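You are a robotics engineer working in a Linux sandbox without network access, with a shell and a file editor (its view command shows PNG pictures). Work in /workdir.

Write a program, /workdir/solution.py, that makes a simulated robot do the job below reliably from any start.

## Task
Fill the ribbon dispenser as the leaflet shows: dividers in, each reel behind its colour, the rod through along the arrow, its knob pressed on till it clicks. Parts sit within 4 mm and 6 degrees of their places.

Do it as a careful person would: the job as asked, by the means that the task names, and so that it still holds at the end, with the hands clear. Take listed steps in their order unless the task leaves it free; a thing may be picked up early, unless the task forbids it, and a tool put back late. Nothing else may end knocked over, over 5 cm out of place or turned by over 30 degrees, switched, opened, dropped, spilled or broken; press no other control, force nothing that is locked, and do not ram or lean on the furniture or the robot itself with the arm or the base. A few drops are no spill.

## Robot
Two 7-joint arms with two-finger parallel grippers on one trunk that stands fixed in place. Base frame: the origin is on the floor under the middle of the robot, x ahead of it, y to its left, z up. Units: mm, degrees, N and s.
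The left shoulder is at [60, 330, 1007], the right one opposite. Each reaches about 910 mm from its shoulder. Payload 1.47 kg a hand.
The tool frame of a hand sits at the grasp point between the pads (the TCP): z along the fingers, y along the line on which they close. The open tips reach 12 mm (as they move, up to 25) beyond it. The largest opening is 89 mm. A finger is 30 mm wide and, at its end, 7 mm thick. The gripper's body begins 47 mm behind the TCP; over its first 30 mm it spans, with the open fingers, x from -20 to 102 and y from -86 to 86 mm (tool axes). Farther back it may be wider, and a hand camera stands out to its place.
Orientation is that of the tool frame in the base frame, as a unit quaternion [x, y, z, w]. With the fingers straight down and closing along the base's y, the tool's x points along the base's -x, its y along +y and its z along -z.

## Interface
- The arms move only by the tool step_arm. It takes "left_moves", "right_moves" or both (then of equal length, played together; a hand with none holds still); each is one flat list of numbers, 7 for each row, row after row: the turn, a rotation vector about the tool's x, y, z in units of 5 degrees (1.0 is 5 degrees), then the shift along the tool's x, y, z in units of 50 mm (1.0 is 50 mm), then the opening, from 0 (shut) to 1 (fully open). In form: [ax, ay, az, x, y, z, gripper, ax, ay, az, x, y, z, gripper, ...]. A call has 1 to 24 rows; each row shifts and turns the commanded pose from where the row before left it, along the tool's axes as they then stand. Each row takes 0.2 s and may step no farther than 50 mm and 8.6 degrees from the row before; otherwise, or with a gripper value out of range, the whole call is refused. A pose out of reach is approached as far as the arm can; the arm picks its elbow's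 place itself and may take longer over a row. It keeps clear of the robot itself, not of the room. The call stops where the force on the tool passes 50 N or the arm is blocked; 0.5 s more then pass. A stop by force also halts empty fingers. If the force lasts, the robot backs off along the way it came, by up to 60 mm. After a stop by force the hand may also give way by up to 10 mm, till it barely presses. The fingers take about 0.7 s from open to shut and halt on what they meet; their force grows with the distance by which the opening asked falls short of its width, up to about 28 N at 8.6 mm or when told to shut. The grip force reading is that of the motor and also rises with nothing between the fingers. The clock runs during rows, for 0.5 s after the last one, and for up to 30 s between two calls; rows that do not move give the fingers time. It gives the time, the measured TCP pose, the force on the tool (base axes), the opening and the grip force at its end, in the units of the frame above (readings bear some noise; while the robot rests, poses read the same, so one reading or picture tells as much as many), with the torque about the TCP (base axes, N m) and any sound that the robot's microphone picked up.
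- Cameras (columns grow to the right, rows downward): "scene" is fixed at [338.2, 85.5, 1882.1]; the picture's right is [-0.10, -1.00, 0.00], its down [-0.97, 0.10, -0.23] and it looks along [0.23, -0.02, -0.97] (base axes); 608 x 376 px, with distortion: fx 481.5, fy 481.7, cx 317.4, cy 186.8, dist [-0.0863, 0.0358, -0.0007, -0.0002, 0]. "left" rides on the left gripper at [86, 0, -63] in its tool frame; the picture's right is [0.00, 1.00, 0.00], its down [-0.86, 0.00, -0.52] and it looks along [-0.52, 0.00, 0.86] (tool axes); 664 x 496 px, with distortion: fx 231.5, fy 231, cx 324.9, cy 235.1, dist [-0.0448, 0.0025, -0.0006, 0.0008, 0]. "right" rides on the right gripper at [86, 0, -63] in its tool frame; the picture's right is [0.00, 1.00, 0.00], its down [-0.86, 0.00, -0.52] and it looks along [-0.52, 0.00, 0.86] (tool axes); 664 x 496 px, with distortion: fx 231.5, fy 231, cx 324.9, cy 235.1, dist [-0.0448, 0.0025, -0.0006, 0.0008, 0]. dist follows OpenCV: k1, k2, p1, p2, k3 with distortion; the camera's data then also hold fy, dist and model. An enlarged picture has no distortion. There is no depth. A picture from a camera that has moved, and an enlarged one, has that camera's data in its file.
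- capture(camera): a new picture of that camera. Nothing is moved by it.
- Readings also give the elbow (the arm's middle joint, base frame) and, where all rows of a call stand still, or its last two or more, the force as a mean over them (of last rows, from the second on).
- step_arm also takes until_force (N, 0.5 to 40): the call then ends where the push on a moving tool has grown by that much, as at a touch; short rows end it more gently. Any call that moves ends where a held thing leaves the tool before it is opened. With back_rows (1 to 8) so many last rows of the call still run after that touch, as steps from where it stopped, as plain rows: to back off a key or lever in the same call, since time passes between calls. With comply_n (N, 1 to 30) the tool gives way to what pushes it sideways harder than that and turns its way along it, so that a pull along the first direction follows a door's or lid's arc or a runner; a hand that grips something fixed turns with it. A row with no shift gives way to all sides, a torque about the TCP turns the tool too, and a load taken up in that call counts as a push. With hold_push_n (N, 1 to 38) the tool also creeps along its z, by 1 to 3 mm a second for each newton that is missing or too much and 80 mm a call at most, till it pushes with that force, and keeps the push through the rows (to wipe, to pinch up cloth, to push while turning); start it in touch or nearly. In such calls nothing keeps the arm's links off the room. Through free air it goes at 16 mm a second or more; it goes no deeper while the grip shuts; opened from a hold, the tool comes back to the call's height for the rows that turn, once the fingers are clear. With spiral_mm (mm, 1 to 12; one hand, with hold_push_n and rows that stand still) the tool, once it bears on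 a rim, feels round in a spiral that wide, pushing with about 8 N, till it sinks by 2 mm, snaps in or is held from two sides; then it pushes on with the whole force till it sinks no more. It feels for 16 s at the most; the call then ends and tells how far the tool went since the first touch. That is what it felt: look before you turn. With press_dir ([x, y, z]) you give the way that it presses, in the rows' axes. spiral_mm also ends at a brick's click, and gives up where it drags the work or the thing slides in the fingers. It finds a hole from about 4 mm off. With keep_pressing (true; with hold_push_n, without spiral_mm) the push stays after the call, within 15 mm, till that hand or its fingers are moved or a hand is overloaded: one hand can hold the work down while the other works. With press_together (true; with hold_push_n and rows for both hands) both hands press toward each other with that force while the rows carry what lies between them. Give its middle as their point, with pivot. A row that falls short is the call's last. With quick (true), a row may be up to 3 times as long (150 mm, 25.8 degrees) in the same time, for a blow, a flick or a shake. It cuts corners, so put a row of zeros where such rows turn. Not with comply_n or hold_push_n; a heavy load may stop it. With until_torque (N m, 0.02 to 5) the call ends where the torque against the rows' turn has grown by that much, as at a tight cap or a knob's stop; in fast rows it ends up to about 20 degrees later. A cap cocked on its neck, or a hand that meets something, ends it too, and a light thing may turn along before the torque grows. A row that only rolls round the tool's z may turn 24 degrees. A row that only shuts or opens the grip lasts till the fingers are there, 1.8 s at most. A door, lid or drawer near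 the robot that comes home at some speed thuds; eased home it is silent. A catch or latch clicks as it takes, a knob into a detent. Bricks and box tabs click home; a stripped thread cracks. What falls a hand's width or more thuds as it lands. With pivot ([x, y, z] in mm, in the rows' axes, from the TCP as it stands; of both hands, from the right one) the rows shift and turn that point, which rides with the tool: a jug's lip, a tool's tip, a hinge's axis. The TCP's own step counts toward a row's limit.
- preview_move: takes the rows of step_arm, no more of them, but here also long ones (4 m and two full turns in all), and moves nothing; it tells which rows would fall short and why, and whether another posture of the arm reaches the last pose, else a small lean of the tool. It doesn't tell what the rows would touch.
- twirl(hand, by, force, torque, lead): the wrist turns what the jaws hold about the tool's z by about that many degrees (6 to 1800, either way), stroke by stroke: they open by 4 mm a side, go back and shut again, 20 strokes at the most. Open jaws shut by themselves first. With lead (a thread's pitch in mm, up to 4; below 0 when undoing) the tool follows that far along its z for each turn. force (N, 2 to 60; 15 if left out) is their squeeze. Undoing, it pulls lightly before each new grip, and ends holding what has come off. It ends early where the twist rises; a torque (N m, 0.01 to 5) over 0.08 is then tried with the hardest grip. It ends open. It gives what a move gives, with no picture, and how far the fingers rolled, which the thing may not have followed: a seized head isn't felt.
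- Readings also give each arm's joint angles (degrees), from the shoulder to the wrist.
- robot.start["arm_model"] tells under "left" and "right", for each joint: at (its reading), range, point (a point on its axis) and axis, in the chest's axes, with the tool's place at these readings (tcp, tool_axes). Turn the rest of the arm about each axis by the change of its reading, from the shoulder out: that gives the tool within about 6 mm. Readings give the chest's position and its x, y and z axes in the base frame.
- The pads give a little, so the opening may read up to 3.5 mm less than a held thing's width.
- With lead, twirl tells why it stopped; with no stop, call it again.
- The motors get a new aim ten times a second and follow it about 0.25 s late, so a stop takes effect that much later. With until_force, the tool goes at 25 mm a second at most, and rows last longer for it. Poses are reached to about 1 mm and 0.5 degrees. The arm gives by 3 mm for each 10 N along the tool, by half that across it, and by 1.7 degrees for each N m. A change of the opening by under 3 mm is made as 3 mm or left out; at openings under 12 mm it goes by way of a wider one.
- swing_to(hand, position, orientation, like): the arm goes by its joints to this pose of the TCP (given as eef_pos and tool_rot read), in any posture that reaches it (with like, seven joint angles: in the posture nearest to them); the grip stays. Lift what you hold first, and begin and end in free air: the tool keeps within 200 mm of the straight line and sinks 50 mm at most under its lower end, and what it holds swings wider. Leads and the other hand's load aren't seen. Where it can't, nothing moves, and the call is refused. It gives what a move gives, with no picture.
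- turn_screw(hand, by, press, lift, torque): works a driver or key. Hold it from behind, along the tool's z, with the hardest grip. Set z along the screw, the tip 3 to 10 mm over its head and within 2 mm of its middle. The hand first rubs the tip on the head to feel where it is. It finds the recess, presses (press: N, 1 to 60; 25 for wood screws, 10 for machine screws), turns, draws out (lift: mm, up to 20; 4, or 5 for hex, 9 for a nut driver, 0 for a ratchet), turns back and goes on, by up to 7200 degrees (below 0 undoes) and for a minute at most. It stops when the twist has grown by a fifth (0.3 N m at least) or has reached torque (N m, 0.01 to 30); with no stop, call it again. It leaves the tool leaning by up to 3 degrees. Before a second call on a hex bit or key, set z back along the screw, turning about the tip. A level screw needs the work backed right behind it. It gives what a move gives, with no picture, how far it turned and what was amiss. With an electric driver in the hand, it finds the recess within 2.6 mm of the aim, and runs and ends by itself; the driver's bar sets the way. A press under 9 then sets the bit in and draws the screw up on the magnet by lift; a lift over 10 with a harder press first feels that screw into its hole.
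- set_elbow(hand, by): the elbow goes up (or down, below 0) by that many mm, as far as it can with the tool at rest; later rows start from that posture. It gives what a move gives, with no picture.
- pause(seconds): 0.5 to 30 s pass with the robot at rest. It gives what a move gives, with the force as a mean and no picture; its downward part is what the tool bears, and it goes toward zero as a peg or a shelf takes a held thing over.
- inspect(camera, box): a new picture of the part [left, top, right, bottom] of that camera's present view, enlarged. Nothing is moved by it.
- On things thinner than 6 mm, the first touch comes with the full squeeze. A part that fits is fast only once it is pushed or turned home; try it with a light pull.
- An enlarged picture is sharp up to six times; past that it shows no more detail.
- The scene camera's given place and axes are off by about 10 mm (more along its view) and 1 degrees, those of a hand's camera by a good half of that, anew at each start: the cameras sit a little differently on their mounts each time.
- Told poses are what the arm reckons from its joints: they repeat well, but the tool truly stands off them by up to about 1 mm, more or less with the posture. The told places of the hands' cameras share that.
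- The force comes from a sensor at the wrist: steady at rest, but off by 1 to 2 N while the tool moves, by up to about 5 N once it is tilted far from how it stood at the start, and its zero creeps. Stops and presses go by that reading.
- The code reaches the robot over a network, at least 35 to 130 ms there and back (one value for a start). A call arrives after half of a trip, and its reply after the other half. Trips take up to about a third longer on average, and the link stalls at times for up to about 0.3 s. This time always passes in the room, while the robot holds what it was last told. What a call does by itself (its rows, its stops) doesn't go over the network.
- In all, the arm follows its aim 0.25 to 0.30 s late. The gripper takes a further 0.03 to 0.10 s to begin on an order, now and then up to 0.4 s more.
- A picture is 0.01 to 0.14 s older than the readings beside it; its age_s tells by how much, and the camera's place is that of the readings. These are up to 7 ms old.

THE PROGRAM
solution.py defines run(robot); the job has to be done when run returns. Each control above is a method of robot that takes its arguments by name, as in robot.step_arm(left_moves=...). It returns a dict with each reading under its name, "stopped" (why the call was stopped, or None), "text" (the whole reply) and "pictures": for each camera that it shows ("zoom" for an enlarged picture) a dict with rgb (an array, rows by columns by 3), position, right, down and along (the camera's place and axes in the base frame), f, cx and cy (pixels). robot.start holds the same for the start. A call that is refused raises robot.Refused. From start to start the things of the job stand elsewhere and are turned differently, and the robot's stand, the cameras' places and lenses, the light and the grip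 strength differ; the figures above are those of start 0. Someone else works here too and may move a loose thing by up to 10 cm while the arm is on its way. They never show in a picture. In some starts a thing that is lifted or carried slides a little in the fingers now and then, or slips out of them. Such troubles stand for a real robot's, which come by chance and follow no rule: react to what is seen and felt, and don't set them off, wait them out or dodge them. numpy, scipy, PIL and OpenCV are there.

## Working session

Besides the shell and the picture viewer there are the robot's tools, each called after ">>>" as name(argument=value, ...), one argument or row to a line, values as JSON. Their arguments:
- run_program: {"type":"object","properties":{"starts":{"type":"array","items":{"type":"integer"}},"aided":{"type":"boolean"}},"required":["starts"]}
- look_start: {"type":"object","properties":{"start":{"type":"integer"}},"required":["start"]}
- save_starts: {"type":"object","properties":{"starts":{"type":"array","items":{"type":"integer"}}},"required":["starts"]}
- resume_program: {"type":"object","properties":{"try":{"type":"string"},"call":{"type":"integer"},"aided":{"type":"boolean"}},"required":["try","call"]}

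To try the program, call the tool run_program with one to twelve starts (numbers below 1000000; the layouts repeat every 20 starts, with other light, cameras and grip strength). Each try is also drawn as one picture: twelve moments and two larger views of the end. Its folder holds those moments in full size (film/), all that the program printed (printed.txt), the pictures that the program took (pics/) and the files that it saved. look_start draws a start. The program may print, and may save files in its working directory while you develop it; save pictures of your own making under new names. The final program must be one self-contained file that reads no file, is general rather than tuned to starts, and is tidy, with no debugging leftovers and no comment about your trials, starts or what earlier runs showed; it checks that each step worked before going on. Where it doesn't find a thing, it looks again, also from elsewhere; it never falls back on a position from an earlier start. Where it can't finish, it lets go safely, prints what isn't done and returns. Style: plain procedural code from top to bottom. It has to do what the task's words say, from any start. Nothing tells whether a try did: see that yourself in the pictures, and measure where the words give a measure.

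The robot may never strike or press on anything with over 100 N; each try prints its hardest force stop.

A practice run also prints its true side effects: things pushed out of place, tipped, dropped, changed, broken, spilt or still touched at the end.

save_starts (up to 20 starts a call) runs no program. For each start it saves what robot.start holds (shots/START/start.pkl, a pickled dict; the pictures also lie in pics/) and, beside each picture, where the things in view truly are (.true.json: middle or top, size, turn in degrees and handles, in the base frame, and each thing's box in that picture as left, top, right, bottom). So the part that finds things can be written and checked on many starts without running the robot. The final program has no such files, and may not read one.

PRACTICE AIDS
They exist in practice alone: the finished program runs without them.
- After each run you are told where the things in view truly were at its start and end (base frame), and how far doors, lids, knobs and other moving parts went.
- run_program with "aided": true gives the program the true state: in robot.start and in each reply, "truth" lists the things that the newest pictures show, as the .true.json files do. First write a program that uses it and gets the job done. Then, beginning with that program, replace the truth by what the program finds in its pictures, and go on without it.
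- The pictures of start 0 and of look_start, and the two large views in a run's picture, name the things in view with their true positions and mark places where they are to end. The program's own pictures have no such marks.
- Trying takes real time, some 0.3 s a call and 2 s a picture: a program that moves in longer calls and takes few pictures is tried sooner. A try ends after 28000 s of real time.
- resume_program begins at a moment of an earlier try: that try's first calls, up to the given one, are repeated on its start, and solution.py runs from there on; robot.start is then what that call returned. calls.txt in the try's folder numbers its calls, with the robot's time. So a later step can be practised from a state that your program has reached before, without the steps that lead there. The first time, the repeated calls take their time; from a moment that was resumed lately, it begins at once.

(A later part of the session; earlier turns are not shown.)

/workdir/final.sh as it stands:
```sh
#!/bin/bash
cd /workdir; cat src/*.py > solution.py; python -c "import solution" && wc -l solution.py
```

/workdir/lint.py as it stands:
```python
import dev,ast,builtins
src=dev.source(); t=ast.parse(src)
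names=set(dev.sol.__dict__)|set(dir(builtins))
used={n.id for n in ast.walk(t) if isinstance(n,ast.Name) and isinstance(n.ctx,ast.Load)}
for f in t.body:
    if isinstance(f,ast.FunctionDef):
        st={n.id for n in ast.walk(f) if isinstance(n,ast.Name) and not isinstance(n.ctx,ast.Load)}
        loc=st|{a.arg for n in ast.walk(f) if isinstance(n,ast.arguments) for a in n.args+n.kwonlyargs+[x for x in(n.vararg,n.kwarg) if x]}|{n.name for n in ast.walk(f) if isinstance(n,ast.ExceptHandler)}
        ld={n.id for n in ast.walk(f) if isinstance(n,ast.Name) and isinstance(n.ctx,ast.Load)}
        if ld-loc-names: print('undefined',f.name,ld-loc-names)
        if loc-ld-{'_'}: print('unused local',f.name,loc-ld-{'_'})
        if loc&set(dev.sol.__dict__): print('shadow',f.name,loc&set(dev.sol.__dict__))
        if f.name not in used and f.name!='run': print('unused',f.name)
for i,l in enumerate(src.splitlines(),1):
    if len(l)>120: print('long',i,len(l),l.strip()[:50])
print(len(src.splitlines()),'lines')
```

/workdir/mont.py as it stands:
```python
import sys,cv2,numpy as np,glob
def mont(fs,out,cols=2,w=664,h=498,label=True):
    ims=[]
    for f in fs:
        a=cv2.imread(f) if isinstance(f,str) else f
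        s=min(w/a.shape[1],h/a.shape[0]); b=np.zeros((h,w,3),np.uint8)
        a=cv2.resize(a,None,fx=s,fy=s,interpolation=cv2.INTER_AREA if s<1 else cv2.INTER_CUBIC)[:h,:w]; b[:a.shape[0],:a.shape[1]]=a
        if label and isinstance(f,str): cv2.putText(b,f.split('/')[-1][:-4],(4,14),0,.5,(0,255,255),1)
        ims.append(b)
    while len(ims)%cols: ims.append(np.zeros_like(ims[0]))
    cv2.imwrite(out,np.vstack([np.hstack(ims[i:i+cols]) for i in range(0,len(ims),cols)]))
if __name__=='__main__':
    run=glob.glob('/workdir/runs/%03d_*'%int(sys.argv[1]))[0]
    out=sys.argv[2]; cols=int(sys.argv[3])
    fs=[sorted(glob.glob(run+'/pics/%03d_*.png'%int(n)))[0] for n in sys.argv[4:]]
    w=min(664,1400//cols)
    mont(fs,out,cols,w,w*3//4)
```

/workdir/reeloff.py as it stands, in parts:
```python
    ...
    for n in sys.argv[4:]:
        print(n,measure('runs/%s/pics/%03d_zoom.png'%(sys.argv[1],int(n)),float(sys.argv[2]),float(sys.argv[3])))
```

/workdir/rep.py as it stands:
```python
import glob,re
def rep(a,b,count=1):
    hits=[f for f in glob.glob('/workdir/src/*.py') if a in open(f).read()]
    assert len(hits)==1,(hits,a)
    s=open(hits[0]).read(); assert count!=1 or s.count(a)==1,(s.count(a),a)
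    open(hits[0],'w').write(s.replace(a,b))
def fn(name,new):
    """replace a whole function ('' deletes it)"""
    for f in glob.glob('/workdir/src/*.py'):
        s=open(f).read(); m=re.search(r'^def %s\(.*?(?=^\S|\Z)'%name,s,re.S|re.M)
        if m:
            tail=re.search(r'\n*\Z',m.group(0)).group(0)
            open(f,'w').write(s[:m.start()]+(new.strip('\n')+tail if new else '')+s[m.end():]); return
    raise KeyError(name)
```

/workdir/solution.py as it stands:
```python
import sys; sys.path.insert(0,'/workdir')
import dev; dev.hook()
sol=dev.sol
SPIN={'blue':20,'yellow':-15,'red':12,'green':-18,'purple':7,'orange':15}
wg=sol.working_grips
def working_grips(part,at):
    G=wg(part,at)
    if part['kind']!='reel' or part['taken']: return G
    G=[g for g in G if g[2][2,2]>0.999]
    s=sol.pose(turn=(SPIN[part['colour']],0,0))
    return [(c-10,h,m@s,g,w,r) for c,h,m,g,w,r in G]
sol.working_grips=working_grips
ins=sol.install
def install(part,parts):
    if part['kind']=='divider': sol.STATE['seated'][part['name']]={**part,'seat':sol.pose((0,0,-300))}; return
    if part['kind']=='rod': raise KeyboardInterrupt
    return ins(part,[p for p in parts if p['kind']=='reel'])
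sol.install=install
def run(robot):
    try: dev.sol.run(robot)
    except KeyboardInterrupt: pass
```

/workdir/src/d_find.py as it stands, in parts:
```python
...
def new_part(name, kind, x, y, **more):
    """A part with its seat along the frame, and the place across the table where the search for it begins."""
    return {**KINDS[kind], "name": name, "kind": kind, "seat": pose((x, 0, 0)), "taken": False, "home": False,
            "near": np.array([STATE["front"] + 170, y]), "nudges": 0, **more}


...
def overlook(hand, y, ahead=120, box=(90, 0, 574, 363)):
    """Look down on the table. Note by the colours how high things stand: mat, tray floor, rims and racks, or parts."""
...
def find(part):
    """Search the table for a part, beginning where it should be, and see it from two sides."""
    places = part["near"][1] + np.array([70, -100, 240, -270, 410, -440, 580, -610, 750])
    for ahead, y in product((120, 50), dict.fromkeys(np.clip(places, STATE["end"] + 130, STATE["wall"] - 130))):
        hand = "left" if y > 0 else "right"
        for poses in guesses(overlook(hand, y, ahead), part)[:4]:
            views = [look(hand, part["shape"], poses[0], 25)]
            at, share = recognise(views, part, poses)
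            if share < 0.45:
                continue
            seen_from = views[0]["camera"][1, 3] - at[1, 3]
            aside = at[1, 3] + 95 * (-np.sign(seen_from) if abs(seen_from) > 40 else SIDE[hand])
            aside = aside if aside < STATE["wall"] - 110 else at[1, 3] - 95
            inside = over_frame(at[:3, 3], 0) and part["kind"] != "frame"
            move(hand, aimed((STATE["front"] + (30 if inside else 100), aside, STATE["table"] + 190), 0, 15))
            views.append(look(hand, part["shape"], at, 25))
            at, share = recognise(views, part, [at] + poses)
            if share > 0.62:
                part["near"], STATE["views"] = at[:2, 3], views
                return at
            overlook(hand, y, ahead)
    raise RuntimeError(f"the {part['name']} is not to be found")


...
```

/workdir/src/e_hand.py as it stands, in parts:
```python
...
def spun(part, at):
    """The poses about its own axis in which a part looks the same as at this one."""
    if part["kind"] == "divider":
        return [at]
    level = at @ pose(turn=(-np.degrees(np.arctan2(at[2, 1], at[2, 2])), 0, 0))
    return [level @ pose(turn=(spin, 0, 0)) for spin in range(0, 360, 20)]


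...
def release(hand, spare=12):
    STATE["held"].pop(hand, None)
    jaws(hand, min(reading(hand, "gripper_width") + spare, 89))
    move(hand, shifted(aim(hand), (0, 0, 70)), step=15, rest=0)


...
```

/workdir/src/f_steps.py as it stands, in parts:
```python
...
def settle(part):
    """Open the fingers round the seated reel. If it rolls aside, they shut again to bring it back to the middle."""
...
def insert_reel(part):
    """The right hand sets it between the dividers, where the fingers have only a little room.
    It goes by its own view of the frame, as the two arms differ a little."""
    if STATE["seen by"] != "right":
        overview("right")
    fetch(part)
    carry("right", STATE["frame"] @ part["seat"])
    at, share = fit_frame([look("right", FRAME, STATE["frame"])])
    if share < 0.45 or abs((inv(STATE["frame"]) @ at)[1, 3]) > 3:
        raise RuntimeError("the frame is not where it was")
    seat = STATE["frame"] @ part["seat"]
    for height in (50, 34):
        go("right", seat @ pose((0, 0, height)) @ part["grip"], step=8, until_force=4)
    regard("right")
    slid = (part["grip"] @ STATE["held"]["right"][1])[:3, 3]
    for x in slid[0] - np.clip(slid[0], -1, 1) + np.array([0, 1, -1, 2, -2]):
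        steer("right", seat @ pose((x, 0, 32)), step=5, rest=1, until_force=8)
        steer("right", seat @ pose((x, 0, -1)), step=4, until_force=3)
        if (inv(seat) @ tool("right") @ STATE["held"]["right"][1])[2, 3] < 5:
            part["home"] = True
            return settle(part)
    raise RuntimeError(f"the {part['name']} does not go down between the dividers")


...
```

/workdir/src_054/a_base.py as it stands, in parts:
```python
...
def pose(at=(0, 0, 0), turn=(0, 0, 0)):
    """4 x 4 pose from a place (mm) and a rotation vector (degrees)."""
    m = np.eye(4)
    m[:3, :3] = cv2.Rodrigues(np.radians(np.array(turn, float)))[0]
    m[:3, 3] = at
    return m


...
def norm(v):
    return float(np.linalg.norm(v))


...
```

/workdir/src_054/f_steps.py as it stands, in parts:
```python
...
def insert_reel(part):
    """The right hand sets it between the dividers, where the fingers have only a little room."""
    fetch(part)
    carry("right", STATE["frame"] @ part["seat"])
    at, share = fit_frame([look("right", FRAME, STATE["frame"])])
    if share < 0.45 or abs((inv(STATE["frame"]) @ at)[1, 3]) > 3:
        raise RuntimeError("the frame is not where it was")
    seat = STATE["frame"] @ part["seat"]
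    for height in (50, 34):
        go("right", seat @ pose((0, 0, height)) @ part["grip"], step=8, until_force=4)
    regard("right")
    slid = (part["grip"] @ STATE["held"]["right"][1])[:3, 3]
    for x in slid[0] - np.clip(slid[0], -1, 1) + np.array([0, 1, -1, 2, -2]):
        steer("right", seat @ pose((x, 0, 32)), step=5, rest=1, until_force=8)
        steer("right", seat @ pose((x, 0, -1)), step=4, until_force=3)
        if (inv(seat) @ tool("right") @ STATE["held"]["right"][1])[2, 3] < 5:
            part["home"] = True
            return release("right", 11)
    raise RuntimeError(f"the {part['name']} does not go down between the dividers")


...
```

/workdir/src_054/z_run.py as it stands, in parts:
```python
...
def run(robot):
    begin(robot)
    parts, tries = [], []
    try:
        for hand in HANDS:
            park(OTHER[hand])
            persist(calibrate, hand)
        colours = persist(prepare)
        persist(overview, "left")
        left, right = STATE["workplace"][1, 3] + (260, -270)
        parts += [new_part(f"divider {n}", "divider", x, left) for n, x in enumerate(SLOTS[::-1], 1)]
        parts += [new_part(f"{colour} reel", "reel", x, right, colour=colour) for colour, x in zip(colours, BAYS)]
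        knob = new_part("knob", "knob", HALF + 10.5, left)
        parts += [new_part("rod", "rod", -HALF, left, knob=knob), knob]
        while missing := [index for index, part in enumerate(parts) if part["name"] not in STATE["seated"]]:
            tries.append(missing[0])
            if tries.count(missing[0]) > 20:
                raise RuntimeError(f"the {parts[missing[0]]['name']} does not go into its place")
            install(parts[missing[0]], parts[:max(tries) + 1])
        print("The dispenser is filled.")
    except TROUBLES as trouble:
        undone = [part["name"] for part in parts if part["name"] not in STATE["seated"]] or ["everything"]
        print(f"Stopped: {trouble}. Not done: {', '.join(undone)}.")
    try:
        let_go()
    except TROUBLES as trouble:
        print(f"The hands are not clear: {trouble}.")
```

```bash
cd /workdir && python3 - <<'EOF'
from rep import *
fn('settle','')
rep('''            return settle(part)
''','''            return release("right", 11)
''')
rep('''    """The poses about its own axis in which a part looks the same as at this one."""
    if part["kind"] == "divider":
        return [at]
    level = at @ pose(turn=(-np.degrees(np.arctan2(at[2, 1], at[2, 2])), 0, 0))
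    return [level @ pose(turn=(spin, 0, 0)) for spin in range(0, 360, 20)]
''','''    """The poses about its own axis in which a part looks the same as at this one, and a reel stands as still."""
    if part["kind"] == "divider":
        return [at]
    level = at @ pose(turn=(-np.degrees(np.arctan2(at[2, 1], at[2, 2])), 0, 0))
    return [level @ pose(turn=(spin, 0, 0)) for spin in range(0, 360, 15 if part["kind"] == "reel" else 20)]
''')
rep('''"near": np.array([STATE["front"] + 170, y]), "nudges": 0, **more}''','''"near": np.array([STATE["front"] + 170, y]), "nudges": 0, "misses": 0, **more}''')
rep('''            overlook(hand, y, ahead)
    raise RuntimeError(f"the {part['name']} is not to be found")
''','''            overlook(hand, y, ahead)
    part["misses"] += 1
    raise RuntimeError(f"the {part['name']} is not to be found")
''')
rep('''            if tries.count(missing[0]) > 20:
                raise RuntimeError(f"the {parts[missing[0]]['name']} does not go into its place")
''','''            if lost := [part["name"] for part in parts if part["misses"] > 5]:
                raise RuntimeError(f"the {lost[0]} is nowhere on the table")
            if tries.count(missing[0]) > 20:
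                raise RuntimeError(f"the {parts[missing[0]]['name']} does not go into its place")
''')
EOF
diff -r src src_054; python3 - <<'EOF'
import glob,re
import numpy as np
R={}
for f in sorted(glob.glob('/workdir/runs/0[2-5][0-9]_*/log.txt')):
    for l in open(f):
        m=re.match(r' fit\d+ regard (\w+) .* q([\d.]+) .*moved \[(.*)\|(.*?)\]',l)
        if m and float(m[2])>.5:
            d=np.array(m[3].split(),float); t=np.array(m[4].split(),float)
            R.setdefault(m[1],[]).append((round(float(np.linalg.norm(d)),1),d.tolist(),t.tolist(),f[14:-8]))
for k,v in R.items():
    v.sort(reverse=True); print(k,len(v),sum(a[0]>3.5 for a in v))
    for a in v[:10]: print('   ',a)
EOF
```

```text
diff -r src/d_find.py src_054/d_find.py
17c17
<              "width": 52, "across": 52, "play": (3, 3, 1, 0, 3, 4), "entry": 0, "faint": 0.09,
---
>              "width": 52, "across": 52, "play": (3, 1, 1, 0, 3, 4), "entry": 0, "faint": 0.09,
37c37
<             "near": np.array([STATE["front"] + 170, y]), "nudges": 0, "misses": 0, **more}
---
>             "near": np.array([STATE["front"] + 170, y]), "nudges": 0, **more}
265d264
<     part["misses"] += 1
diff -r src/e_hand.py src_054/e_hand.py
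14c14
<     """The poses about its own axis in which a part looks the same as at this one, and a reel stands as still."""
---
>     """The poses about its own axis in which a part looks the same as at this one."""
18c18
<     return [level @ pose(turn=(spin, 0, 0)) for spin in range(0, 360, 15 if part["kind"] == "reel" else 20)]
---
>     return [level @ pose(turn=(spin, 0, 0)) for spin in range(0, 360, 20)]
diff -r src/f_steps.py src_054/f_steps.py
93d92
<                 STATE["seen by"] = hand
140,143c139
<     """The right hand sets it between the dividers, where the fingers have only a little room.
<     It goes by its own view of the frame, as the two arms differ a little."""
<     if STATE["seen by"] != "right":
<         overview("right")
---
>     """The right hand sets it between the dividers, where the fingers have only a little room."""
diff -r src/z_run.py src_054/z_run.py
53,54d52
<             if lost := [part["name"] for part in parts if part["misses"] > 5]:
<                 raise RuntimeError(f"the {lost[0]} is nowhere on the table")
DIVIDER 682 26
    (14.7, [0.11, -0.19, -14.72], [0.51, -0.04, 0.09], '020_start3')
    (6.7, [0.22, -2.58, -6.16], [-2.45, -0.2, 0.21], '023_start110')
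    (6.5, [0.28, 0.13, -6.53], [1.52, -0.25, 0.06], '022_start11')
    (6.5, [0.23, -0.54, -6.5], [-0.49, -0.05, 0.02], '024_start112')
    (6.2, [0.23, -0.43, -6.16], [-0.47, -0.0, 0.02], '020_start14')
    (5.9, [0.16, -0.53, 5.86], [-1.13, -0.09, 0.05], '025_start120')
    (5.9, [0.15, 0.4, -5.91], [0.41, -0.08, 0.07], '052_start1000')
    (5.7, [0.37, 0.23, 5.69], [0.58, -0.76, -0.39], '052_start1000')
    (5.7, [0.25, -0.88, -5.62], [-1.09, -0.11, 0.03], '024_start104')
    (5.7, [0.12, 0.37, -5.65], [-1.41, 0.02, 0.01], '032_start141')
REEL 466 0
    (2.7, [1.14, 0.05, -2.41], [0.0, 0.08, 0.03], '029_start135')
    (2.6, [-0.23, 0.12, 2.58], [-0.0, 0.25, -0.42], '052_start1013')
    (2.4, [0.81, 0.05, -2.24], [-0.01, 0.24, 0.01], '051_start1006')
    (2.4, [0.15, 0.02, -2.41], [-0.01, 0.01, 0.0], '050_start225')
    (2.2, [0.44, 0.07, -2.18], [-0.0, 0.08, 0.02], '025_start117')
    (2.2, [0.21, 0.06, -2.23], [-0.01, 0.26, 0.03], '024_start105')
    (2.2, [0.07, 0.02, -2.21], [0.0, 0.06, 0.03], '029_start120')
    (2.2, [-0.06, 0.04, -2.15], [-0.0, -0.0, 0.0], '022_start7')
    (2.2, [-0.06, -0.0, -2.16], [-0.01, -0.02, 0.01], '024_start108')
    (2.2, [-0.12, 0.03, -2.21], [-0.01, 0.06, 0.02], '033_start150')
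ROD 132 2
    (6.5, [-4.09, 0.02, 5.05], [-0.0, 4.35, -0.04], '023_start109')
    (4.6, [3.48, 0.15, -2.95], [0.02, -3.75, -0.15], '025_start121')
    (3.5, [-1.95, -0.22, 2.94], [0.0, 0.48, 0.5], '024_start113')
    (3.3, [2.27, 0.25, -2.36], [0.01, -3.58, -0.37], '023_start109')
    (2.9, [-1.78, 0.08, 2.35], [-0.0, 0.99, -0.07], '028_start122')
    (2.6, [-1.25, -0.07, 2.32], [-0.0, 0.0, 0.29], '028_start124')
    (2.4, [-1.59, 0.0, 1.81], [-0.0, 0.31, 0.1], '025_start117')
    (2.2, [1.66, -0.03, -1.38], [-0.0, 0.04, -0.04], '050_start225')
    (1.9, [-1.24, 0.08, 1.41], [0.0, -0.34, -0.57], '052_start1065')
    (1.9, [-1.28, -0.05, 1.45], [-0.0, 0.52, -0.11], '024_start106')
KNOB 99 1
    (5.1, [5.07, 0.01, 0.87], [-0.0, -0.0, 0.0], '053_start1000')
    (3.0, [2.56, -0.01, 1.63], [0.0, -0.02, -0.02], '028_start122')
    (2.9, [2.33, -0.12, -1.76], [-0.0, 0.0, -0.03], '022_start13')
    (2.5, [1.12, 0.04, 2.19], [-0.0, 0.04, -0.0], '029_start131')
    (1.9, [0.51, -0.02, 1.85], [0.0, -0.0, 0.06], '052_start1008')
    (1.7, [0.72, 0.01, -1.53], [0.0, -0.01, 0.04], '022_start11')
    (1.6, [0.82, 0.05, 1.4], [0.0, -0.04, -0.03], '052_start1013')
    (1.6, [0.77, 0.05, 1.36], [-0.0, 0.06, -0.01], '024_start108')
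    (1.5, [0.99, 0.08, -1.16], [-0.0, 0.01, 0.05], '024_start105')
    (1.4, [0.39, 0.02, -1.3], [-0.0, -0.03, 0.01], '024_start110')
```

```bash
cd /workdir && ./final.sh && python3 lint.py; ls inject.json 2>/dev/null; cp solution.py final_056.py; rm -rf src_056; cp -r src src_056
```

```text
1660 solution.py
1660 lines
```

>>> run_program(
  starts=[250,251,252,253,254,255,256,257,258,259],
)

```text
start 250: the program ran to its end; ended at 953 s after 542 calls; force stops 0; side effects: none; picture: runs/056_start250/film.png
truly, at the start (base frame, mm): dispenser frame middle [467.0, 32.0, 768.0], turned 102.0 degrees; ribbon divider middle [585.0, 430.0, 768.0], turned -91.0 degrees; ribbon divider middle [584.0, 382.0, 768.0], turned -91.0 degrees; ribbon divider middle [583.0, 334.0, 768.0], turned -91.0 degrees; ribbon divider middle [582.0, 286.0, 768.0], turned -91.0 degrees; ribbon divider middle [582.0, 238.0, 768.0], turned -91.0 degrees; blue satin reel middle [589.0, -254.0, 771.0], turned 180.0 degrees; yellow satin reel middle [479.0, -329.0, 771.0], turned 180.0 degrees; red satin reel middle [479.0, -179.0, 771.0], turned 180.0 degrees; green satin reel middle [589.0, -179.0, 771.0], turned 180.0 degrees; purple satin reel middle [589.0, -329.0, 771.0], turned 180.0 degrees; orange satin reel middle [479.0, -254.0, 771.0], turned 180.0 degrees; ribbon rod middle [490.0, 335.0, 763.0], turned -1.0 degrees; rod end knob middle [430.0, 296.0, 762.0], turned -83.0 degrees; pink parts tray middle [531.0, 335.0, 752.0], turned -91.0 degrees; white reel tray middle [549.0, -254.0, 746.0], turned -90.0 degrees
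truly, at the end (base frame, mm): dispenser frame middle [541.0, 50.0, 768.0], turned -89.0 degrees; ribbon divider middle [540.0, 126.0, 773.0], turned -89.0 degrees; ribbon divider middle [541.0, 51.0, 773.0], turned -89.0 degrees; ribbon divider middle [541.0, 89.0, 773.0], turned -90.0 degrees; ribbon divider middle [542.0, -25.0, 773.0], turned -89.0 degrees; ribbon divider middle [541.0, 13.0, 773.0], turned -89.0 degrees; blue satin reel middle [540.0, 145.0, 776.0], turned -179.0 degrees; yellow satin reel middle [541.0, 106.0, 776.0], turned 1.0 degrees; red satin reel middle [540.0, 69.0, 776.0], turned 0.0 degrees; green satin reel middle [540.0, 31.0, 776.0], turned 1.0 degrees; purple satin reel middle [542.0, -7.0, 776.0], turned 1.0 degrees; orange satin reel middle [541.0, -46.0, 776.0], turned 1.0 degrees; ribbon rod middle [540.0, 53.0, 775.0], turned 1.0 degrees; rod end knob middle [542.0, -80.0, 775.0], turned 1.0 degrees; pink parts tray middle [531.0, 334.0, 752.0], turned -91.0 degrees; white reel tray middle [550.0, -254.0, 746.0], turned -90.0 degrees
The dispenser is filled.

start 251: the program ran to its end; ended at 1205 s after 718 calls; force stops 0; side effects: none; picture: runs/056_start251/film.png
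truly, at the start (base frame, mm): dispenser frame middle [509.0, -53.0, 768.0], turned 50.0 degrees; ribbon divider middle [637.0, 326.0, 768.0], turned -90.0 degrees; ribbon divider middle [637.0, 278.0, 768.0], turned -90.0 degrees; ribbon divider middle [637.0, 230.0, 768.0], turned -90.0 degrees; ribbon divider middle [637.0, 182.0, 768.0], turned -90.0 degrees; ribbon divider middle [637.0, 134.0, 768.0], turned -90.0 degrees; blue satin reel middle [634.0, -337.0, 771.0], turned 180.0 degrees; yellow satin reel middle [524.0, -412.0, 771.0], turned 180.0 degrees; red satin reel middle [525.0, -262.0, 771.0], turned 180.0 degrees; green satin reel middle [635.0, -262.0, 771.0], turned 180.0 degrees; purple satin reel middle [634.0, -412.0, 771.0], turned 180.0 degrees; orange satin reel middle [524.0, -337.0, 771.0], turned 180.0 degrees; ribbon rod middle [544.0, 230.0, 763.0], turned 0.0 degrees; rod end knob middle [485.0, 190.0, 762.0], turned -82.0 degrees; white reel tray middle [594.0, -337.0, 746.0], turned -90.0 degrees; pink parts tray middle [585.0, 230.0, 752.0], turned -90.0 degrees
truly, at the end (base frame, mm): dispenser frame middle [595.0, -48.0, 768.0], turned -89.0 degrees; ribbon divider middle [593.0, 28.0, 773.0], turned -89.0 degrees; ribbon divider middle [594.0, -86.0, 773.0], turned -89.0 degrees; ribbon divider middle [594.0, -48.0, 773.0], turned -89.0 degrees; ribbon divider middle [595.0, -125.0, 773.0], turned -89.0 degrees; ribbon divider middle [594.0, -10.0, 773.0], turned -89.0 degrees; blue satin reel middle [593.0, 48.0, 776.0], turned 0.0 degrees; yellow satin reel middle [594.0, 9.0, 776.0], turned 1.0 degrees; red satin reel middle [593.0, -29.0, 776.0], turned 1.0 degrees; green satin reel middle [595.0, -67.0, 776.0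], turned 1.0 degrees; purple satin reel middle [594.0, -105.0, 776.0], turned 0.0 degrees; orange satin reel middle [594.0, -143.0, 776.0], turned 1.0 degrees; ribbon rod middle [594.0, -45.0, 775.0], turned 1.0 degrees; rod end knob middle [595.0, -178.0, 775.0], turned 179.0 degrees; white reel tray middle [594.0, -337.0, 746.0], turned -90.0 degrees; pink parts tray middle [585.0, 230.0, 752.0], turned -90.0 degrees
Trouble: the frame is not where it was.
Trouble: the frame is not where it was.
Trouble: the frame slipped out.
The dispenser is filled.

start 252: the program ran to its end; ended at 1083 s after 602 calls; force stops 0; side effects: none; picture: runs/056_start252/film.png
truly, at the start (base frame, mm): dispenser frame middle [490.0, -114.0, 768.0], turned 65.0 degrees; ribbon divider middle [535.0, 279.0, 768.0], turned -90.0 degrees; ribbon divider middle [535.0, 231.0, 768.0], turned -90.0 degrees; ribbon divider middle [535.0, 183.0, 768.0], turned -90.0 degrees; ribbon divider middle [536.0, 135.0, 768.0], turned -90.0 degrees; ribbon divider middle [536.0, 87.0, 768.0], turned -90.0 degrees; blue satin reel middle [520.0, -410.0, 771.0], turned -180.0 degrees; yellow satin reel middle [410.0, -485.0, 771.0], turned -180.0 degrees; red satin reel middle [410.0, -335.0, 771.0], turned -180.0 degrees; green satin reel middle [520.0, -335.0, 771.0], turned -180.0 degrees; purple satin reel middle [520.0, -485.0, 771.0], turned -180.0 degrees; orange satin reel middle [410.0, -410.0, 771.0], turned -180.0 degrees; ribbon rod middle [443.0, 182.0, 763.0], turned 0.0 degrees; rod end knob middle [384.0, 142.0, 762.0], turned -81.0 degrees; pink parts tray middle [483.0, 182.0, 752.0], turned -90.0 degrees; white reel tray middle [480.0, -410.0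, 746.0], turned -90.0 degrees
truly, at the end (base frame, mm): dispenser frame middle [492.0, -111.0, 768.0], turned -90.0 degrees; ribbon divider middle [492.0, -111.0, 773.0], turned -90.0 degrees; ribbon divider middle [492.0, -35.0, 773.0], turned -90.0 degrees; ribbon divider middle [492.0, -73.0, 773.0], turned -90.0 degrees; ribbon divider middle [492.0, -187.0, 773.0], turned -90.0 degrees; ribbon divider middle [492.0, -149.0, 773.0], turned -90.0 degrees; blue satin reel middle [491.0, -16.0, 776.0], turned 0.0 degrees; yellow satin reel middle [492.0, -54.0, 776.0], turned 0.0 degrees; red satin reel middle [493.0, -92.0, 776.0], turned 0.0 degrees; green satin reel middle [493.0, -129.0, 776.0], turned -180.0 degrees; purple satin reel middle [492.0, -168.0, 776.0], turned 0.0 degrees; orange satin reel middle [492.0, -205.0, 776.0], turned 0.0 degrees; ribbon rod middle [492.0, -108.0, 775.0], turned 0.0 degrees; rod end knob middle [492.0, -241.0, 775.0], turned 180.0 degrees; white reel tray middle [481.0, -410.0, 746.0], turned -90.0 degrees; pink parts tray middle [483.0, 182.0, 752.0], turned -89.0 degrees
Trouble: the divider 5 does not go into its slot.
The dispenser is filled.

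start 253: the program ran to its end; ended at 1220 s after 662 calls; force stops 1, the hardest at 50 N; side effects: none; picture: runs/056_start253/film.png
truly, at the start (base frame, mm): dispenser frame middle [513.0, -79.0, 768.0], turned -40.0 degrees; ribbon divider middle [637.0, 326.0, 768.0], turned -90.0 degrees; ribbon divider middle [637.0, 278.0, 768.0], turned -90.0 degrees; ribbon divider middle [637.0, 230.0, 768.0], turned -90.0 degrees; ribbon divider middle [637.0, 182.0, 768.0], turned -90.0 degrees; ribbon divider middle [637.0, 134.0, 768.0], turned -90.0 degrees; blue satin reel middle [616.0, -354.0, 771.0], turned 176.0 degrees; yellow satin reel middle [501.0, -421.0, 771.0], turned 176.0 degrees; red satin reel middle [511.0, -272.0, 771.0], turned 176.0 degrees; green satin reel middle [621.0, -279.0, 771.0], turned 176.0 degrees; purple satin reel middle [611.0, -429.0, 771.0], turned 176.0 degrees; orange satin reel middle [506.0, -347.0, 771.0], turned 176.0 degrees; ribbon rod middle [544.0, 230.0, 763.0], turned 0.0 degrees; rod end knob middle [485.0, 190.0, 762.0], turned -82.0 degrees; white reel tray middle [576.0, -351.0, 746.0], turned -94.0 degrees
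truly, at the end (base frame, mm): dispenser frame middle [594.0, -62.0, 768.0], turned -90.0 degrees; ribbon divider middle [593.0, 14.0, 773.0], turned -89.0 degrees; ribbon divider middle [594.0, -23.0, 773.0], turned -90.0 degrees; ribbon divider middle [594.0, -61.0, 773.0], turned -89.0 degrees; ribbon divider middle [594.0, -137.0, 773.0], turned -90.0 degrees; ribbon divider middle [594.0, -99.0, 773.0], turned -89.0 degrees; blue satin reel middle [593.0, 32.0, 776.0], turned 0.0 degrees; yellow satin reel middle [593.0, -5.0, 776.0], turned 1.0 degrees; red satin reel middle [593.0, -43.0, 776.0], turned 0.0 degrees; green satin reel middle [593.0, -81.0, 776.0], turned 0.0 degrees; purple satin reel middle [594.0, -119.0, 776.0], turned 0.0 degrees; orange satin reel middle [594.0, -157.0, 776.0], turned 0.0 degrees; ribbon rod middle [593.0, -59.0, 775.0], turned 0.0 degrees; rod end knob middle [594.0, -192.0, 775.0], turned 1.0 degrees; white reel tray middle [576.0, -351.0, 746.0], turned -94.0 degrees; pink parts tray middle [585.0, 234.0, 752.0], turned -90.0 degrees
Trouble: the divider 1 slipped out.
Trouble: the divider 1 slipped out.
Trouble: the fingers did not shut on the divider 1.
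The dispenser is filled.

start 254: the program ran to its end; ended at 1017 s after 581 calls; force stops 0; side effects: none; picture: runs/056_start254/film.png
truly, at the start (base frame, mm): dispenser frame middle [638.0, -15.0, 768.0], turned -175.0 degrees; ribbon divider middle [737.0, 426.0, 768.0], turned -90.0 degrees; ribbon divider middle [737.0, 378.0, 768.0], turned -90.0 degrees; ribbon divider middle [737.0, 330.0, 768.0], turned -90.0 degrees; ribbon divider middle [737.0, 282.0, 768.0], turned -90.0 degrees; ribbon divider middle [737.0, 234.0, 768.0], turned -90.0 degrees; blue satin reel middle [716.0, -243.0, 771.0], turned -175.0 degrees; yellow satin reel middle [612.0, -327.0, 771.0], turned -175.0 degrees; red satin reel middle [600.0, -177.0, 771.0], turned -175.0 degrees; green satin reel middle [709.0, -168.0, 771.0], turned -175.0 degrees; purple satin reel middle [722.0, -318.0, 771.0], turned -175.0 degrees; orange satin reel middle [606.0, -252.0, 771.0], turned -175.0 degrees; ribbon rod middle [644.0, 330.0, 763.0], turned 0.0 degrees; rod end knob middle [585.0, 290.0, 762.0], turned -82.0 degrees
truly, at the end (base frame, mm): dispenser frame middle [588.0, 43.0, 768.0], turned -90.0 degrees; ribbon divider middle [588.0, 119.0, 773.0], turned -89.0 degrees; ribbon divider middle [588.0, 81.0, 773.0], turned -89.0 degrees; ribbon divider middle [588.0, 43.0, 773.0], turned -89.0 degrees; ribbon divider middle [589.0, -33.0, 773.0], turned -90.0 degrees; ribbon divider middle [589.0, 5.0, 773.0], turned -90.0 degrees; blue satin reel middle [589.0, 137.0, 776.0], turned 0.0 degrees; yellow satin reel middle [589.0, 99.0, 776.0], turned 0.0 degrees; red satin reel middle [588.0, 61.0, 776.0], turned 0.0 degrees; green satin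 reel middle [590.0, 23.0, 776.0], turned 0.0 degrees; purple satin reel middle [589.0, -15.0, 776.0], turned 0.0 degrees; orange satin reel middle [589.0, -53.0, 776.0], turned 0.0 degrees; ribbon rod middle [588.0, 46.0, 775.0], turned 0.0 degrees; rod end knob middle [588.0, -87.0, 775.0], turned 1.0 degrees; pink parts tray middle [685.0, 330.0, 752.0], turned -90.0 degrees; white reel tray middle [677.0, -246.0, 746.0], turned -85.0 degrees
The dispenser is filled.

start 255: the program ran to its end; ended at 979 s after 570 calls; force stops 0; side effects: none; picture: runs/056_start255/film.png
truly, at the start (base frame, mm): dispenser frame middle [582.0, -122.0, 768.0], turned -160.0 degrees; ribbon divider middle [687.0, 276.0, 768.0], turned -90.0 degrees; ribbon divider middle [687.0, 228.0, 768.0], turned -90.0 degrees; ribbon divider middle [687.0, 180.0, 768.0], turned -90.0 degrees; ribbon divider middle [687.0, 132.0, 768.0], turned -90.0 degrees; ribbon divider middle [687.0, 84.0, 768.0], turned -90.0 degrees; blue satin reel middle [671.0, -393.0, 771.0], turned 178.0 degrees; yellow satin reel middle [558.0, -463.0, 771.0], turned 178.0 degrees; red satin reel middle [564.0, -314.0, 771.0], turned 178.0 degrees; green satin reel middle [674.0, -318.0, 771.0], turned 178.0 degrees; purple satin reel middle [668.0, -468.0, 771.0], turned 178.0 degrees; orange satin reel middle [561.0, -388.0, 771.0], turned 178.0 degrees; ribbon rod middle [594.0, 180.0, 763.0], turned 0.0 degrees; rod end knob middle [535.0, 140.0, 762.0], turned -82.0 degrees; pink parts tray middle [635.0, 180.0, 752.0], turned -90.0 degrees; white reel tray middle [631.0, -391.0, 746.0], turned -92.0 degrees
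truly, at the end (base frame, mm): dispenser frame middle [539.0, -95.0, 768.0], turned -90.0 degrees; ribbon divider middle [538.0, -19.0, 773.0], turned -90.0 degrees; ribbon divider middle [539.0, -133.0, 773.0], turned -90.0 degrees; ribbon divider middle [539.0, -57.0, 773.0], turned -90.0 degrees; ribbon divider middle [539.0, -171.0, 773.0], turned -90.0 degrees; ribbon divider middle [539.0, -95.0, 773.0], turned -90.0 degrees; blue satin reel middle [539.0, 0.0, 776.0], turned 1.0 degrees; yellow satin reel middle [539.0, -39.0, 776.0], turned 1.0 degrees; red satin reel middle [539.0, -77.0, 776.0], turned 1.0 degrees; green satin reel middle [540.0, -114.0, 776.0], turned 1.0 degrees; purple satin reel middle [540.0, -153.0, 776.0], turned -179.0 degrees; orange satin reel middle [540.0, -190.0, 776.0], turned 0.0 degrees; ribbon rod middle [539.0, -92.0, 775.0], turned 0.0 degrees; rod end knob middle [540.0, -225.0, 775.0], turned 3.0 degrees; white reel tray middle [631.0, -391.0, 746.0], turned -92.0 degrees; pink parts tray middle [635.0, 180.0, 752.0], turned -90.0 degrees
The dispenser is filled.

start 256: the program ran to its end; ended at 1041 s after 597 calls; force stops 0; side effects: none; picture: runs/056_start256/film.png
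truly, at the start (base frame, mm): dispenser frame middle [691.0, -50.0, 768.0], turned 150.0 degrees; ribbon divider middle [737.0, 326.0, 768.0], turned -90.0 degrees; ribbon divider middle [737.0, 278.0, 768.0], turned -90.0 degrees; ribbon divider middle [737.0, 230.0, 768.0], turned -90.0 degrees; ribbon divider middle [737.0, 182.0, 768.0], turned -90.0 degrees; ribbon divider middle [737.0, 134.0, 768.0], turned -90.0 degrees; blue satin reel middle [706.0, -353.0, 771.0], turned -180.0 degrees; yellow satin reel middle [597.0, -429.0, 771.0], turned -180.0 degrees; red satin reel middle [596.0, -279.0, 771.0], turned -180.0 degrees; green satin reel middle [706.0, -278.0, 771.0], turned -180.0 degrees; purple satin reel middle [707.0, -428.0, 771.0], turned -180.0 degrees; orange satin reel middle [596.0, -354.0, 771.0], turned -180.0 degrees; ribbon rod middle [644.0, 230.0, 763.0], turned 0.0 degrees; rod end knob middle [585.0, 190.0, 762.0], turned -82.0 degrees; pink parts tray middle [685.0, 230.0, 752.0], turned -90.0 degrees; white reel tray middle [666.0, -353.0, 746.0], turned -90.0 degrees
truly, at the end (base frame, mm): dispenser frame middle [589.0, -53.0, 768.0], turned -89.0 degrees; ribbon divider middle [588.0, -15.0, 773.0], turned -89.0 degrees; ribbon divider middle [588.0, 23.0, 773.0], turned -89.0 degrees; ribbon divider middle [588.0, -53.0, 773.0], turned -89.0 degrees; ribbon divider middle [589.0, -91.0, 773.0], turned -89.0 degrees; ribbon divider middle [589.0, -129.0, 773.0], turned -89.0 degrees; blue satin reel middle [587.0, 41.0, 776.0], turned -179.0 degrees; yellow satin reel middle [587.0, 3.0, 776.0], turned -179.0 degrees; red satin reel middle [589.0, -35.0, 776.0], turned 1.0 degrees; green satin reel middle [589.0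, -73.0, 776.0], turned 1.0 degrees; purple satin reel middle [590.0, -111.0, 776.0], turned 1.0 degrees; orange satin reel middle [591.0, -149.0, 776.0], turned 1.0 degrees; ribbon rod middle [588.0, -51.0, 775.0], turned 1.0 degrees; rod end knob middle [590.0, -184.0, 775.0], turned -180.0 degrees; white reel tray middle [666.0, -353.0, 746.0], turned -90.0 degrees; pink parts tray middle [685.0, 230.0, 752.0], turned -90.0 degrees
The dispenser is filled.

start 257: the program ran to its end; ended at 1002 s after 579 calls; force stops 0; side effects: none; picture: runs/056_start257/film.png
truly, at the start (base frame, mm): dispenser frame middle [640.0, -93.0, 768.0], turned 14.0 degrees; ribbon divider middle [687.0, 276.0, 768.0], turned -90.0 degrees; ribbon divider middle [687.0, 228.0, 768.0], turned -90.0 degrees; ribbon divider middle [687.0, 180.0, 768.0], turned -90.0 degrees; ribbon divider middle [687.0, 132.0, 768.0], turned -90.0 degrees; ribbon divider middle [687.0, 84.0, 768.0], turned -90.0 degrees; blue satin reel middle [679.0, -396.0, 771.0], turned 177.0 degrees; yellow satin reel middle [565.0, -466.0, 771.0], turned 177.0 degrees; red satin reel middle [573.0, -316.0, 771.0], turned 177.0 degrees; green satin reel middle [683.0, -321.0, 771.0], turned 177.0 degrees; purple satin reel middle [675.0, -471.0, 771.0], turned 177.0 degrees; orange satin reel middle [569.0, -391.0, 771.0], turned 177.0 degrees; ribbon rod middle [594.0, 180.0, 763.0], turned 0.0 degrees; rod end knob middle [535.0, 140.0, 762.0], turned -82.0 degrees; white reel tray middle [639.0, -394.0, 746.0], turned -93.0 degrees; pink parts tray middle [635.0, 180.0, 752.0], turned -90.0 degrees
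truly, at the end (base frame, mm): dispenser frame middle [541.0, -104.0, 768.0], turned -90.0 degrees; ribbon divider middle [541.0, -66.0, 773.0], turned -90.0 degrees; ribbon divider middle [540.0, -28.0, 773.0], turned -90.0 degrees; ribbon divider middle [540.0, -104.0, 773.0], turned -90.0 degrees; ribbon divider middle [541.0, -180.0, 773.0], turned -90.0 degrees; ribbon divider middle [541.0, -142.0, 773.0], turned -90.0 degrees; blue satin reel middle [540.0, -9.0, 776.0], turned 0.0 degrees; yellow satin reel middle [540.0, -48.0, 776.0], turned 0.0 degrees; red satin reel middle [540.0, -85.0, 776.0], turned 0.0 degrees; green satin reel middle [541.0, -123.0, 776.0], turned 0.0 degrees; purple satin reel middle [541.0, -161.0, 776.0], turned 0.0 degrees; orange satin reel middle [541.0, -200.0, 776.0], turned 0.0 degrees; ribbon rod middle [540.0, -102.0, 775.0], turned 0.0 degrees; rod end knob middle [540.0, -235.0, 775.0], turned 1.0 degrees; white reel tray middle [640.0, -394.0, 746.0], turned -93.0 degrees; pink parts tray middle [635.0, 180.0, 752.0], turned -90.0 degrees
The dispenser is filled.

start 258: the program ran to its end; ended at 978 s after 539 calls; force stops 0; side effects: none; picture: runs/056_start258/film.png
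truly, at the start (base frame, mm): dispenser frame middle [464.0, 58.0, 768.0], turned 29.0 degrees; ribbon divider middle [537.0, 476.0, 768.0], turned -90.0 degrees; ribbon divider middle [537.0, 428.0, 768.0], turned -90.0 degrees; ribbon divider middle [537.0, 380.0, 768.0], turned -90.0 degrees; ribbon divider middle [537.0, 332.0, 768.0], turned -90.0 degrees; ribbon divider middle [537.0, 284.0, 768.0], turned -90.0 degrees; blue satin reel middle [523.0, -199.0, 771.0], turned -179.0 degrees; yellow satin reel middle [414.0, -275.0, 771.0], turned -179.0 degrees; red satin reel middle [412.0, -125.0, 771.0], turned -179.0 degrees; green satin reel middle [522.0, -124.0, 771.0], turned -179.0 degrees; purple satin reel middle [524.0, -274.0, 771.0], turned -179.0 degrees; orange satin reel middle [413.0, -200.0, 771.0], turned -179.0 degrees; ribbon rod middle [444.0, 380.0, 763.0], turned 0.0 degrees; rod end knob middle [385.0, 340.0, 762.0], turned -82.0 degrees; white reel tray middle [483.0, -199.0, 746.0], turned -89.0 degrees; pink parts tray middle [485.0, 380.0, 752.0], turned -90.0 degrees
truly, at the end (base frame, mm): dispenser frame middle [494.0, 94.0, 768.0], turned -90.0 degrees; ribbon divider middle [494.0, 131.0, 773.0], turned -90.0 degrees; ribbon divider middle [494.0, 170.0, 773.0], turned -90.0 degrees; ribbon divider middle [494.0, 93.0, 773.0], turned -90.0 degrees; ribbon divider middle [495.0, 18.0, 773.0], turned -90.0 degrees; ribbon divider middle [494.0, 56.0, 773.0], turned -90.0 degrees; blue satin reel middle [493.0, 189.0, 776.0], turned 0.0 degrees; yellow satin reel middle [494.0, 150.0, 776.0], turned 0.0 degrees; red satin reel middle [493.0, 112.0, 776.0], turned 0.0 degrees; green satin reel middle [495.0, 75.0, 776.0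], turned 0.0 degrees; purple satin reel middle [494.0, 36.0, 776.0], turned 0.0 degrees; orange satin reel middle [495.0, -1.0, 776.0], turned 0.0 degrees; ribbon rod middle [494.0, 96.0, 775.0], turned 1.0 degrees; rod end knob middle [495.0, -36.0, 775.0], turned 1.0 degrees; pink parts tray middle [485.0, 380.0, 752.0], turned -90.0 degrees; yellow t-shirt middle [650.0, -480.0, 780.0], its own corners (two of the hem, then the upper outer ends) [[637.0, -510.0, 751.0], [646.0, -452.0, 747.0], [621.0, -394.0, 746.0], [704.0, -530.0, 746.0]], the middle of its top edge [654.0, -437.0, 791.0], 17% lying open
The dispenser is filled.

start 259: the program ran to its end; ended at 972 s after 542 calls; force stops 0; side effects: none; picture: runs/056_start259/film.png
truly, at the start (base frame, mm): dispenser frame middle [518.0, 16.0, 768.0], turned 34.0 degrees; ribbon divider middle [587.0, 426.0, 768.0], turned -90.0 degrees; ribbon divider middle [587.0, 378.0, 768.0], turned -90.0 degrees; ribbon divider middle [587.0, 330.0, 768.0], turned -90.0 degrees; ribbon divider middle [587.0, 282.0, 768.0], turned -90.0 degrees; ribbon divider middle [587.0, 234.0, 768.0], turned -90.0 degrees; blue satin reel middle [570.0, -260.0, 771.0], turned -180.0 degrees; yellow satin reel middle [460.0, -335.0, 771.0], turned -180.0 degrees; red satin reel middle [460.0, -185.0, 771.0], turned -180.0 degrees; green satin reel middle [570.0, -185.0, 771.0], turned -180.0 degrees; purple satin reel middle [570.0, -335.0, 771.0], turned -180.0 degrees; orange satin reel middle [460.0, -260.0, 771.0], turned -180.0 degrees; ribbon rod middle [494.0, 330.0, 763.0], turned 0.0 degrees; rod end knob middle [435.0, 290.0, 762.0], turned -82.0 degrees; white reel tray middle [530.0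, -260.0, 746.0], turned -90.0 degrees; pink parts tray middle [535.0, 330.0, 752.0], turned -90.0 degrees
truly, at the end (base frame, mm): dispenser frame middle [544.0, 42.0, 768.0], turned -89.0 degrees; ribbon divider middle [543.0, 81.0, 773.0], turned -89.0 degrees; ribbon divider middle [543.0, 42.0, 773.0], turned -89.0 degrees; ribbon divider middle [543.0, 119.0, 773.0], turned -89.0 degrees; ribbon divider middle [544.0, -34.0, 773.0], turned -89.0 degrees; ribbon divider middle [544.0, 5.0, 773.0], turned -89.0 degrees; blue satin reel middle [544.0, 137.0, 776.0], turned -180.0 degrees; yellow satin reel middle [544.0, 99.0, 776.0], turned -180.0 degrees; red satin reel middle [543.0, 61.0, 776.0], turned -179.0 degrees; green satin reel middle [543.0, 23.0, 776.0], turned 1.0 degrees; purple satin reel middle [544.0, -16.0, 776.0], turned 1.0 degrees; orange satin reel middle [544.0, -53.0, 776.0], turned 1.0 degrees; ribbon rod middle [543.0, 45.0, 775.0], turned 1.0 degrees; rod end knob middle [544.0, -88.0, 775.0], turned 157.0 degrees; pink parts tray middle [535.0, 330.0, 752.0], turned -90.0 degrees; white reel tray middle [531.0, -260.0, 746.0], turned -90.0 degrees
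The dispenser is filled.
```

View /workdir/runs/056_start253/film.png

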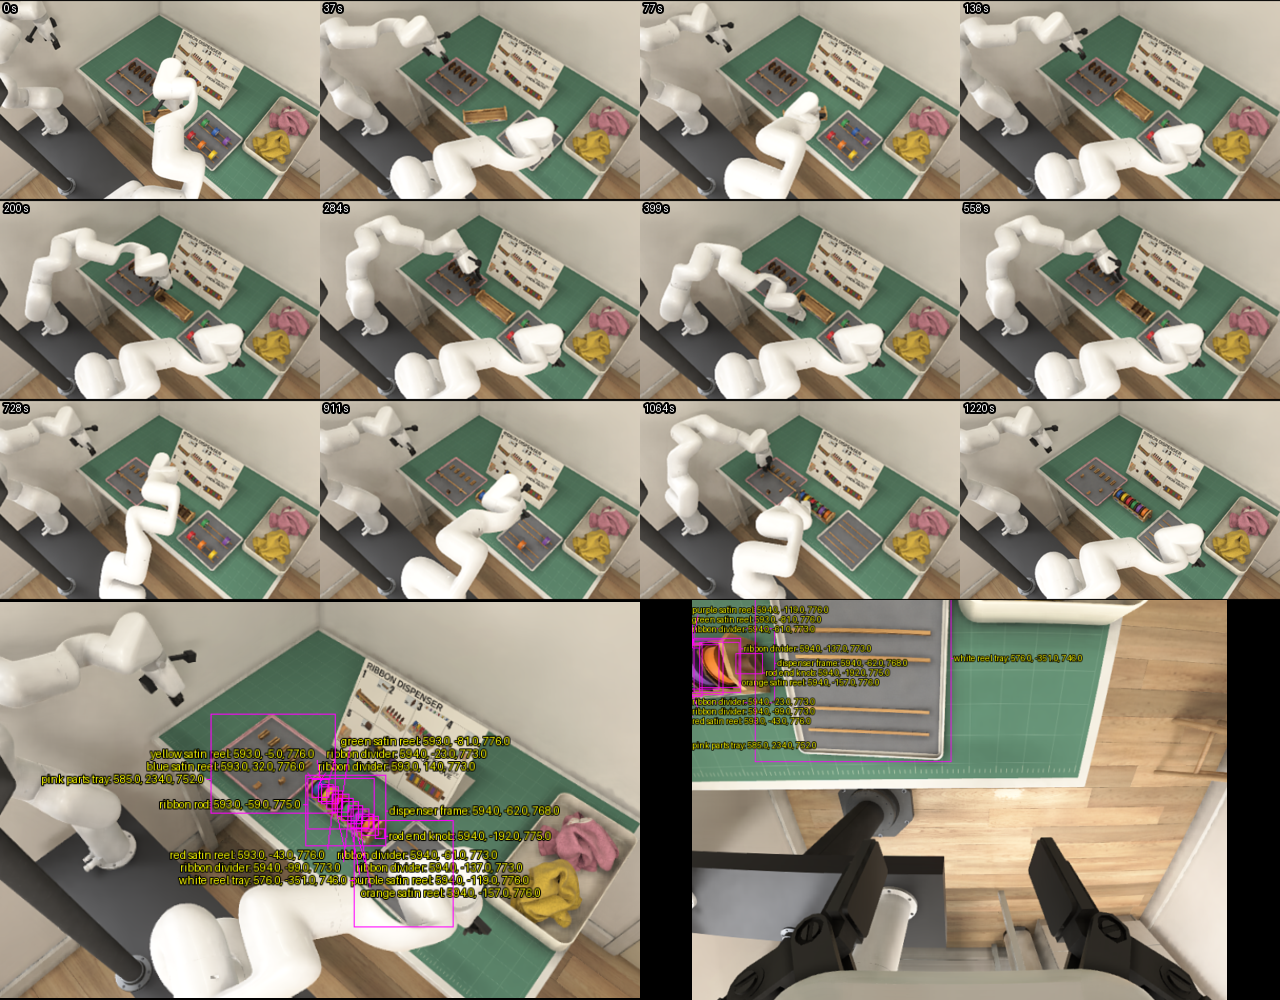

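```bash
cd /workdir; python3 - <<'EOF'
import glob
from mont import mont
fs=[]
for s in range(250,260):
    P=sorted(glob.glob('runs/056_start%d/pics/*_zoom.png'%s),key=lambda p:int(p.split('/')[-1].split('_')[0])); fs.append(P[-1])
import cv2
ims=[]
for f,s in zip(fs,range(250,260)):
    a=cv2.imread(f)[:,222:442].copy(); cv2.putText(a,str(s),(4,18),0,.6,(0,0,255),2); ims.append(a)
mont(ims,'my/ends.png',5,220,498)
EOF
grep -v -E 'step_arm$|inspect$|swing_to$' runs/056_start253/calls.txt | head; ls runs/056_start253/pics/*_zoom.png | sed 's/.*\///; s/_zoom.png//' | head -70 | tr '\n' ' '
```

```text
006 008 010 013 015 021 023 026 028 030 037 043 049 050 053 057 058 061 067 074 080 085 088 103 106 107 110 113 129 133 134 136 140 153 157 158 160 171 173 176 177 180 183 196 199 200 203 206 213 221 222 225 228 239 248 249 251 254 261 266 267 268 269 281 284 285 288 291 297 303 
```

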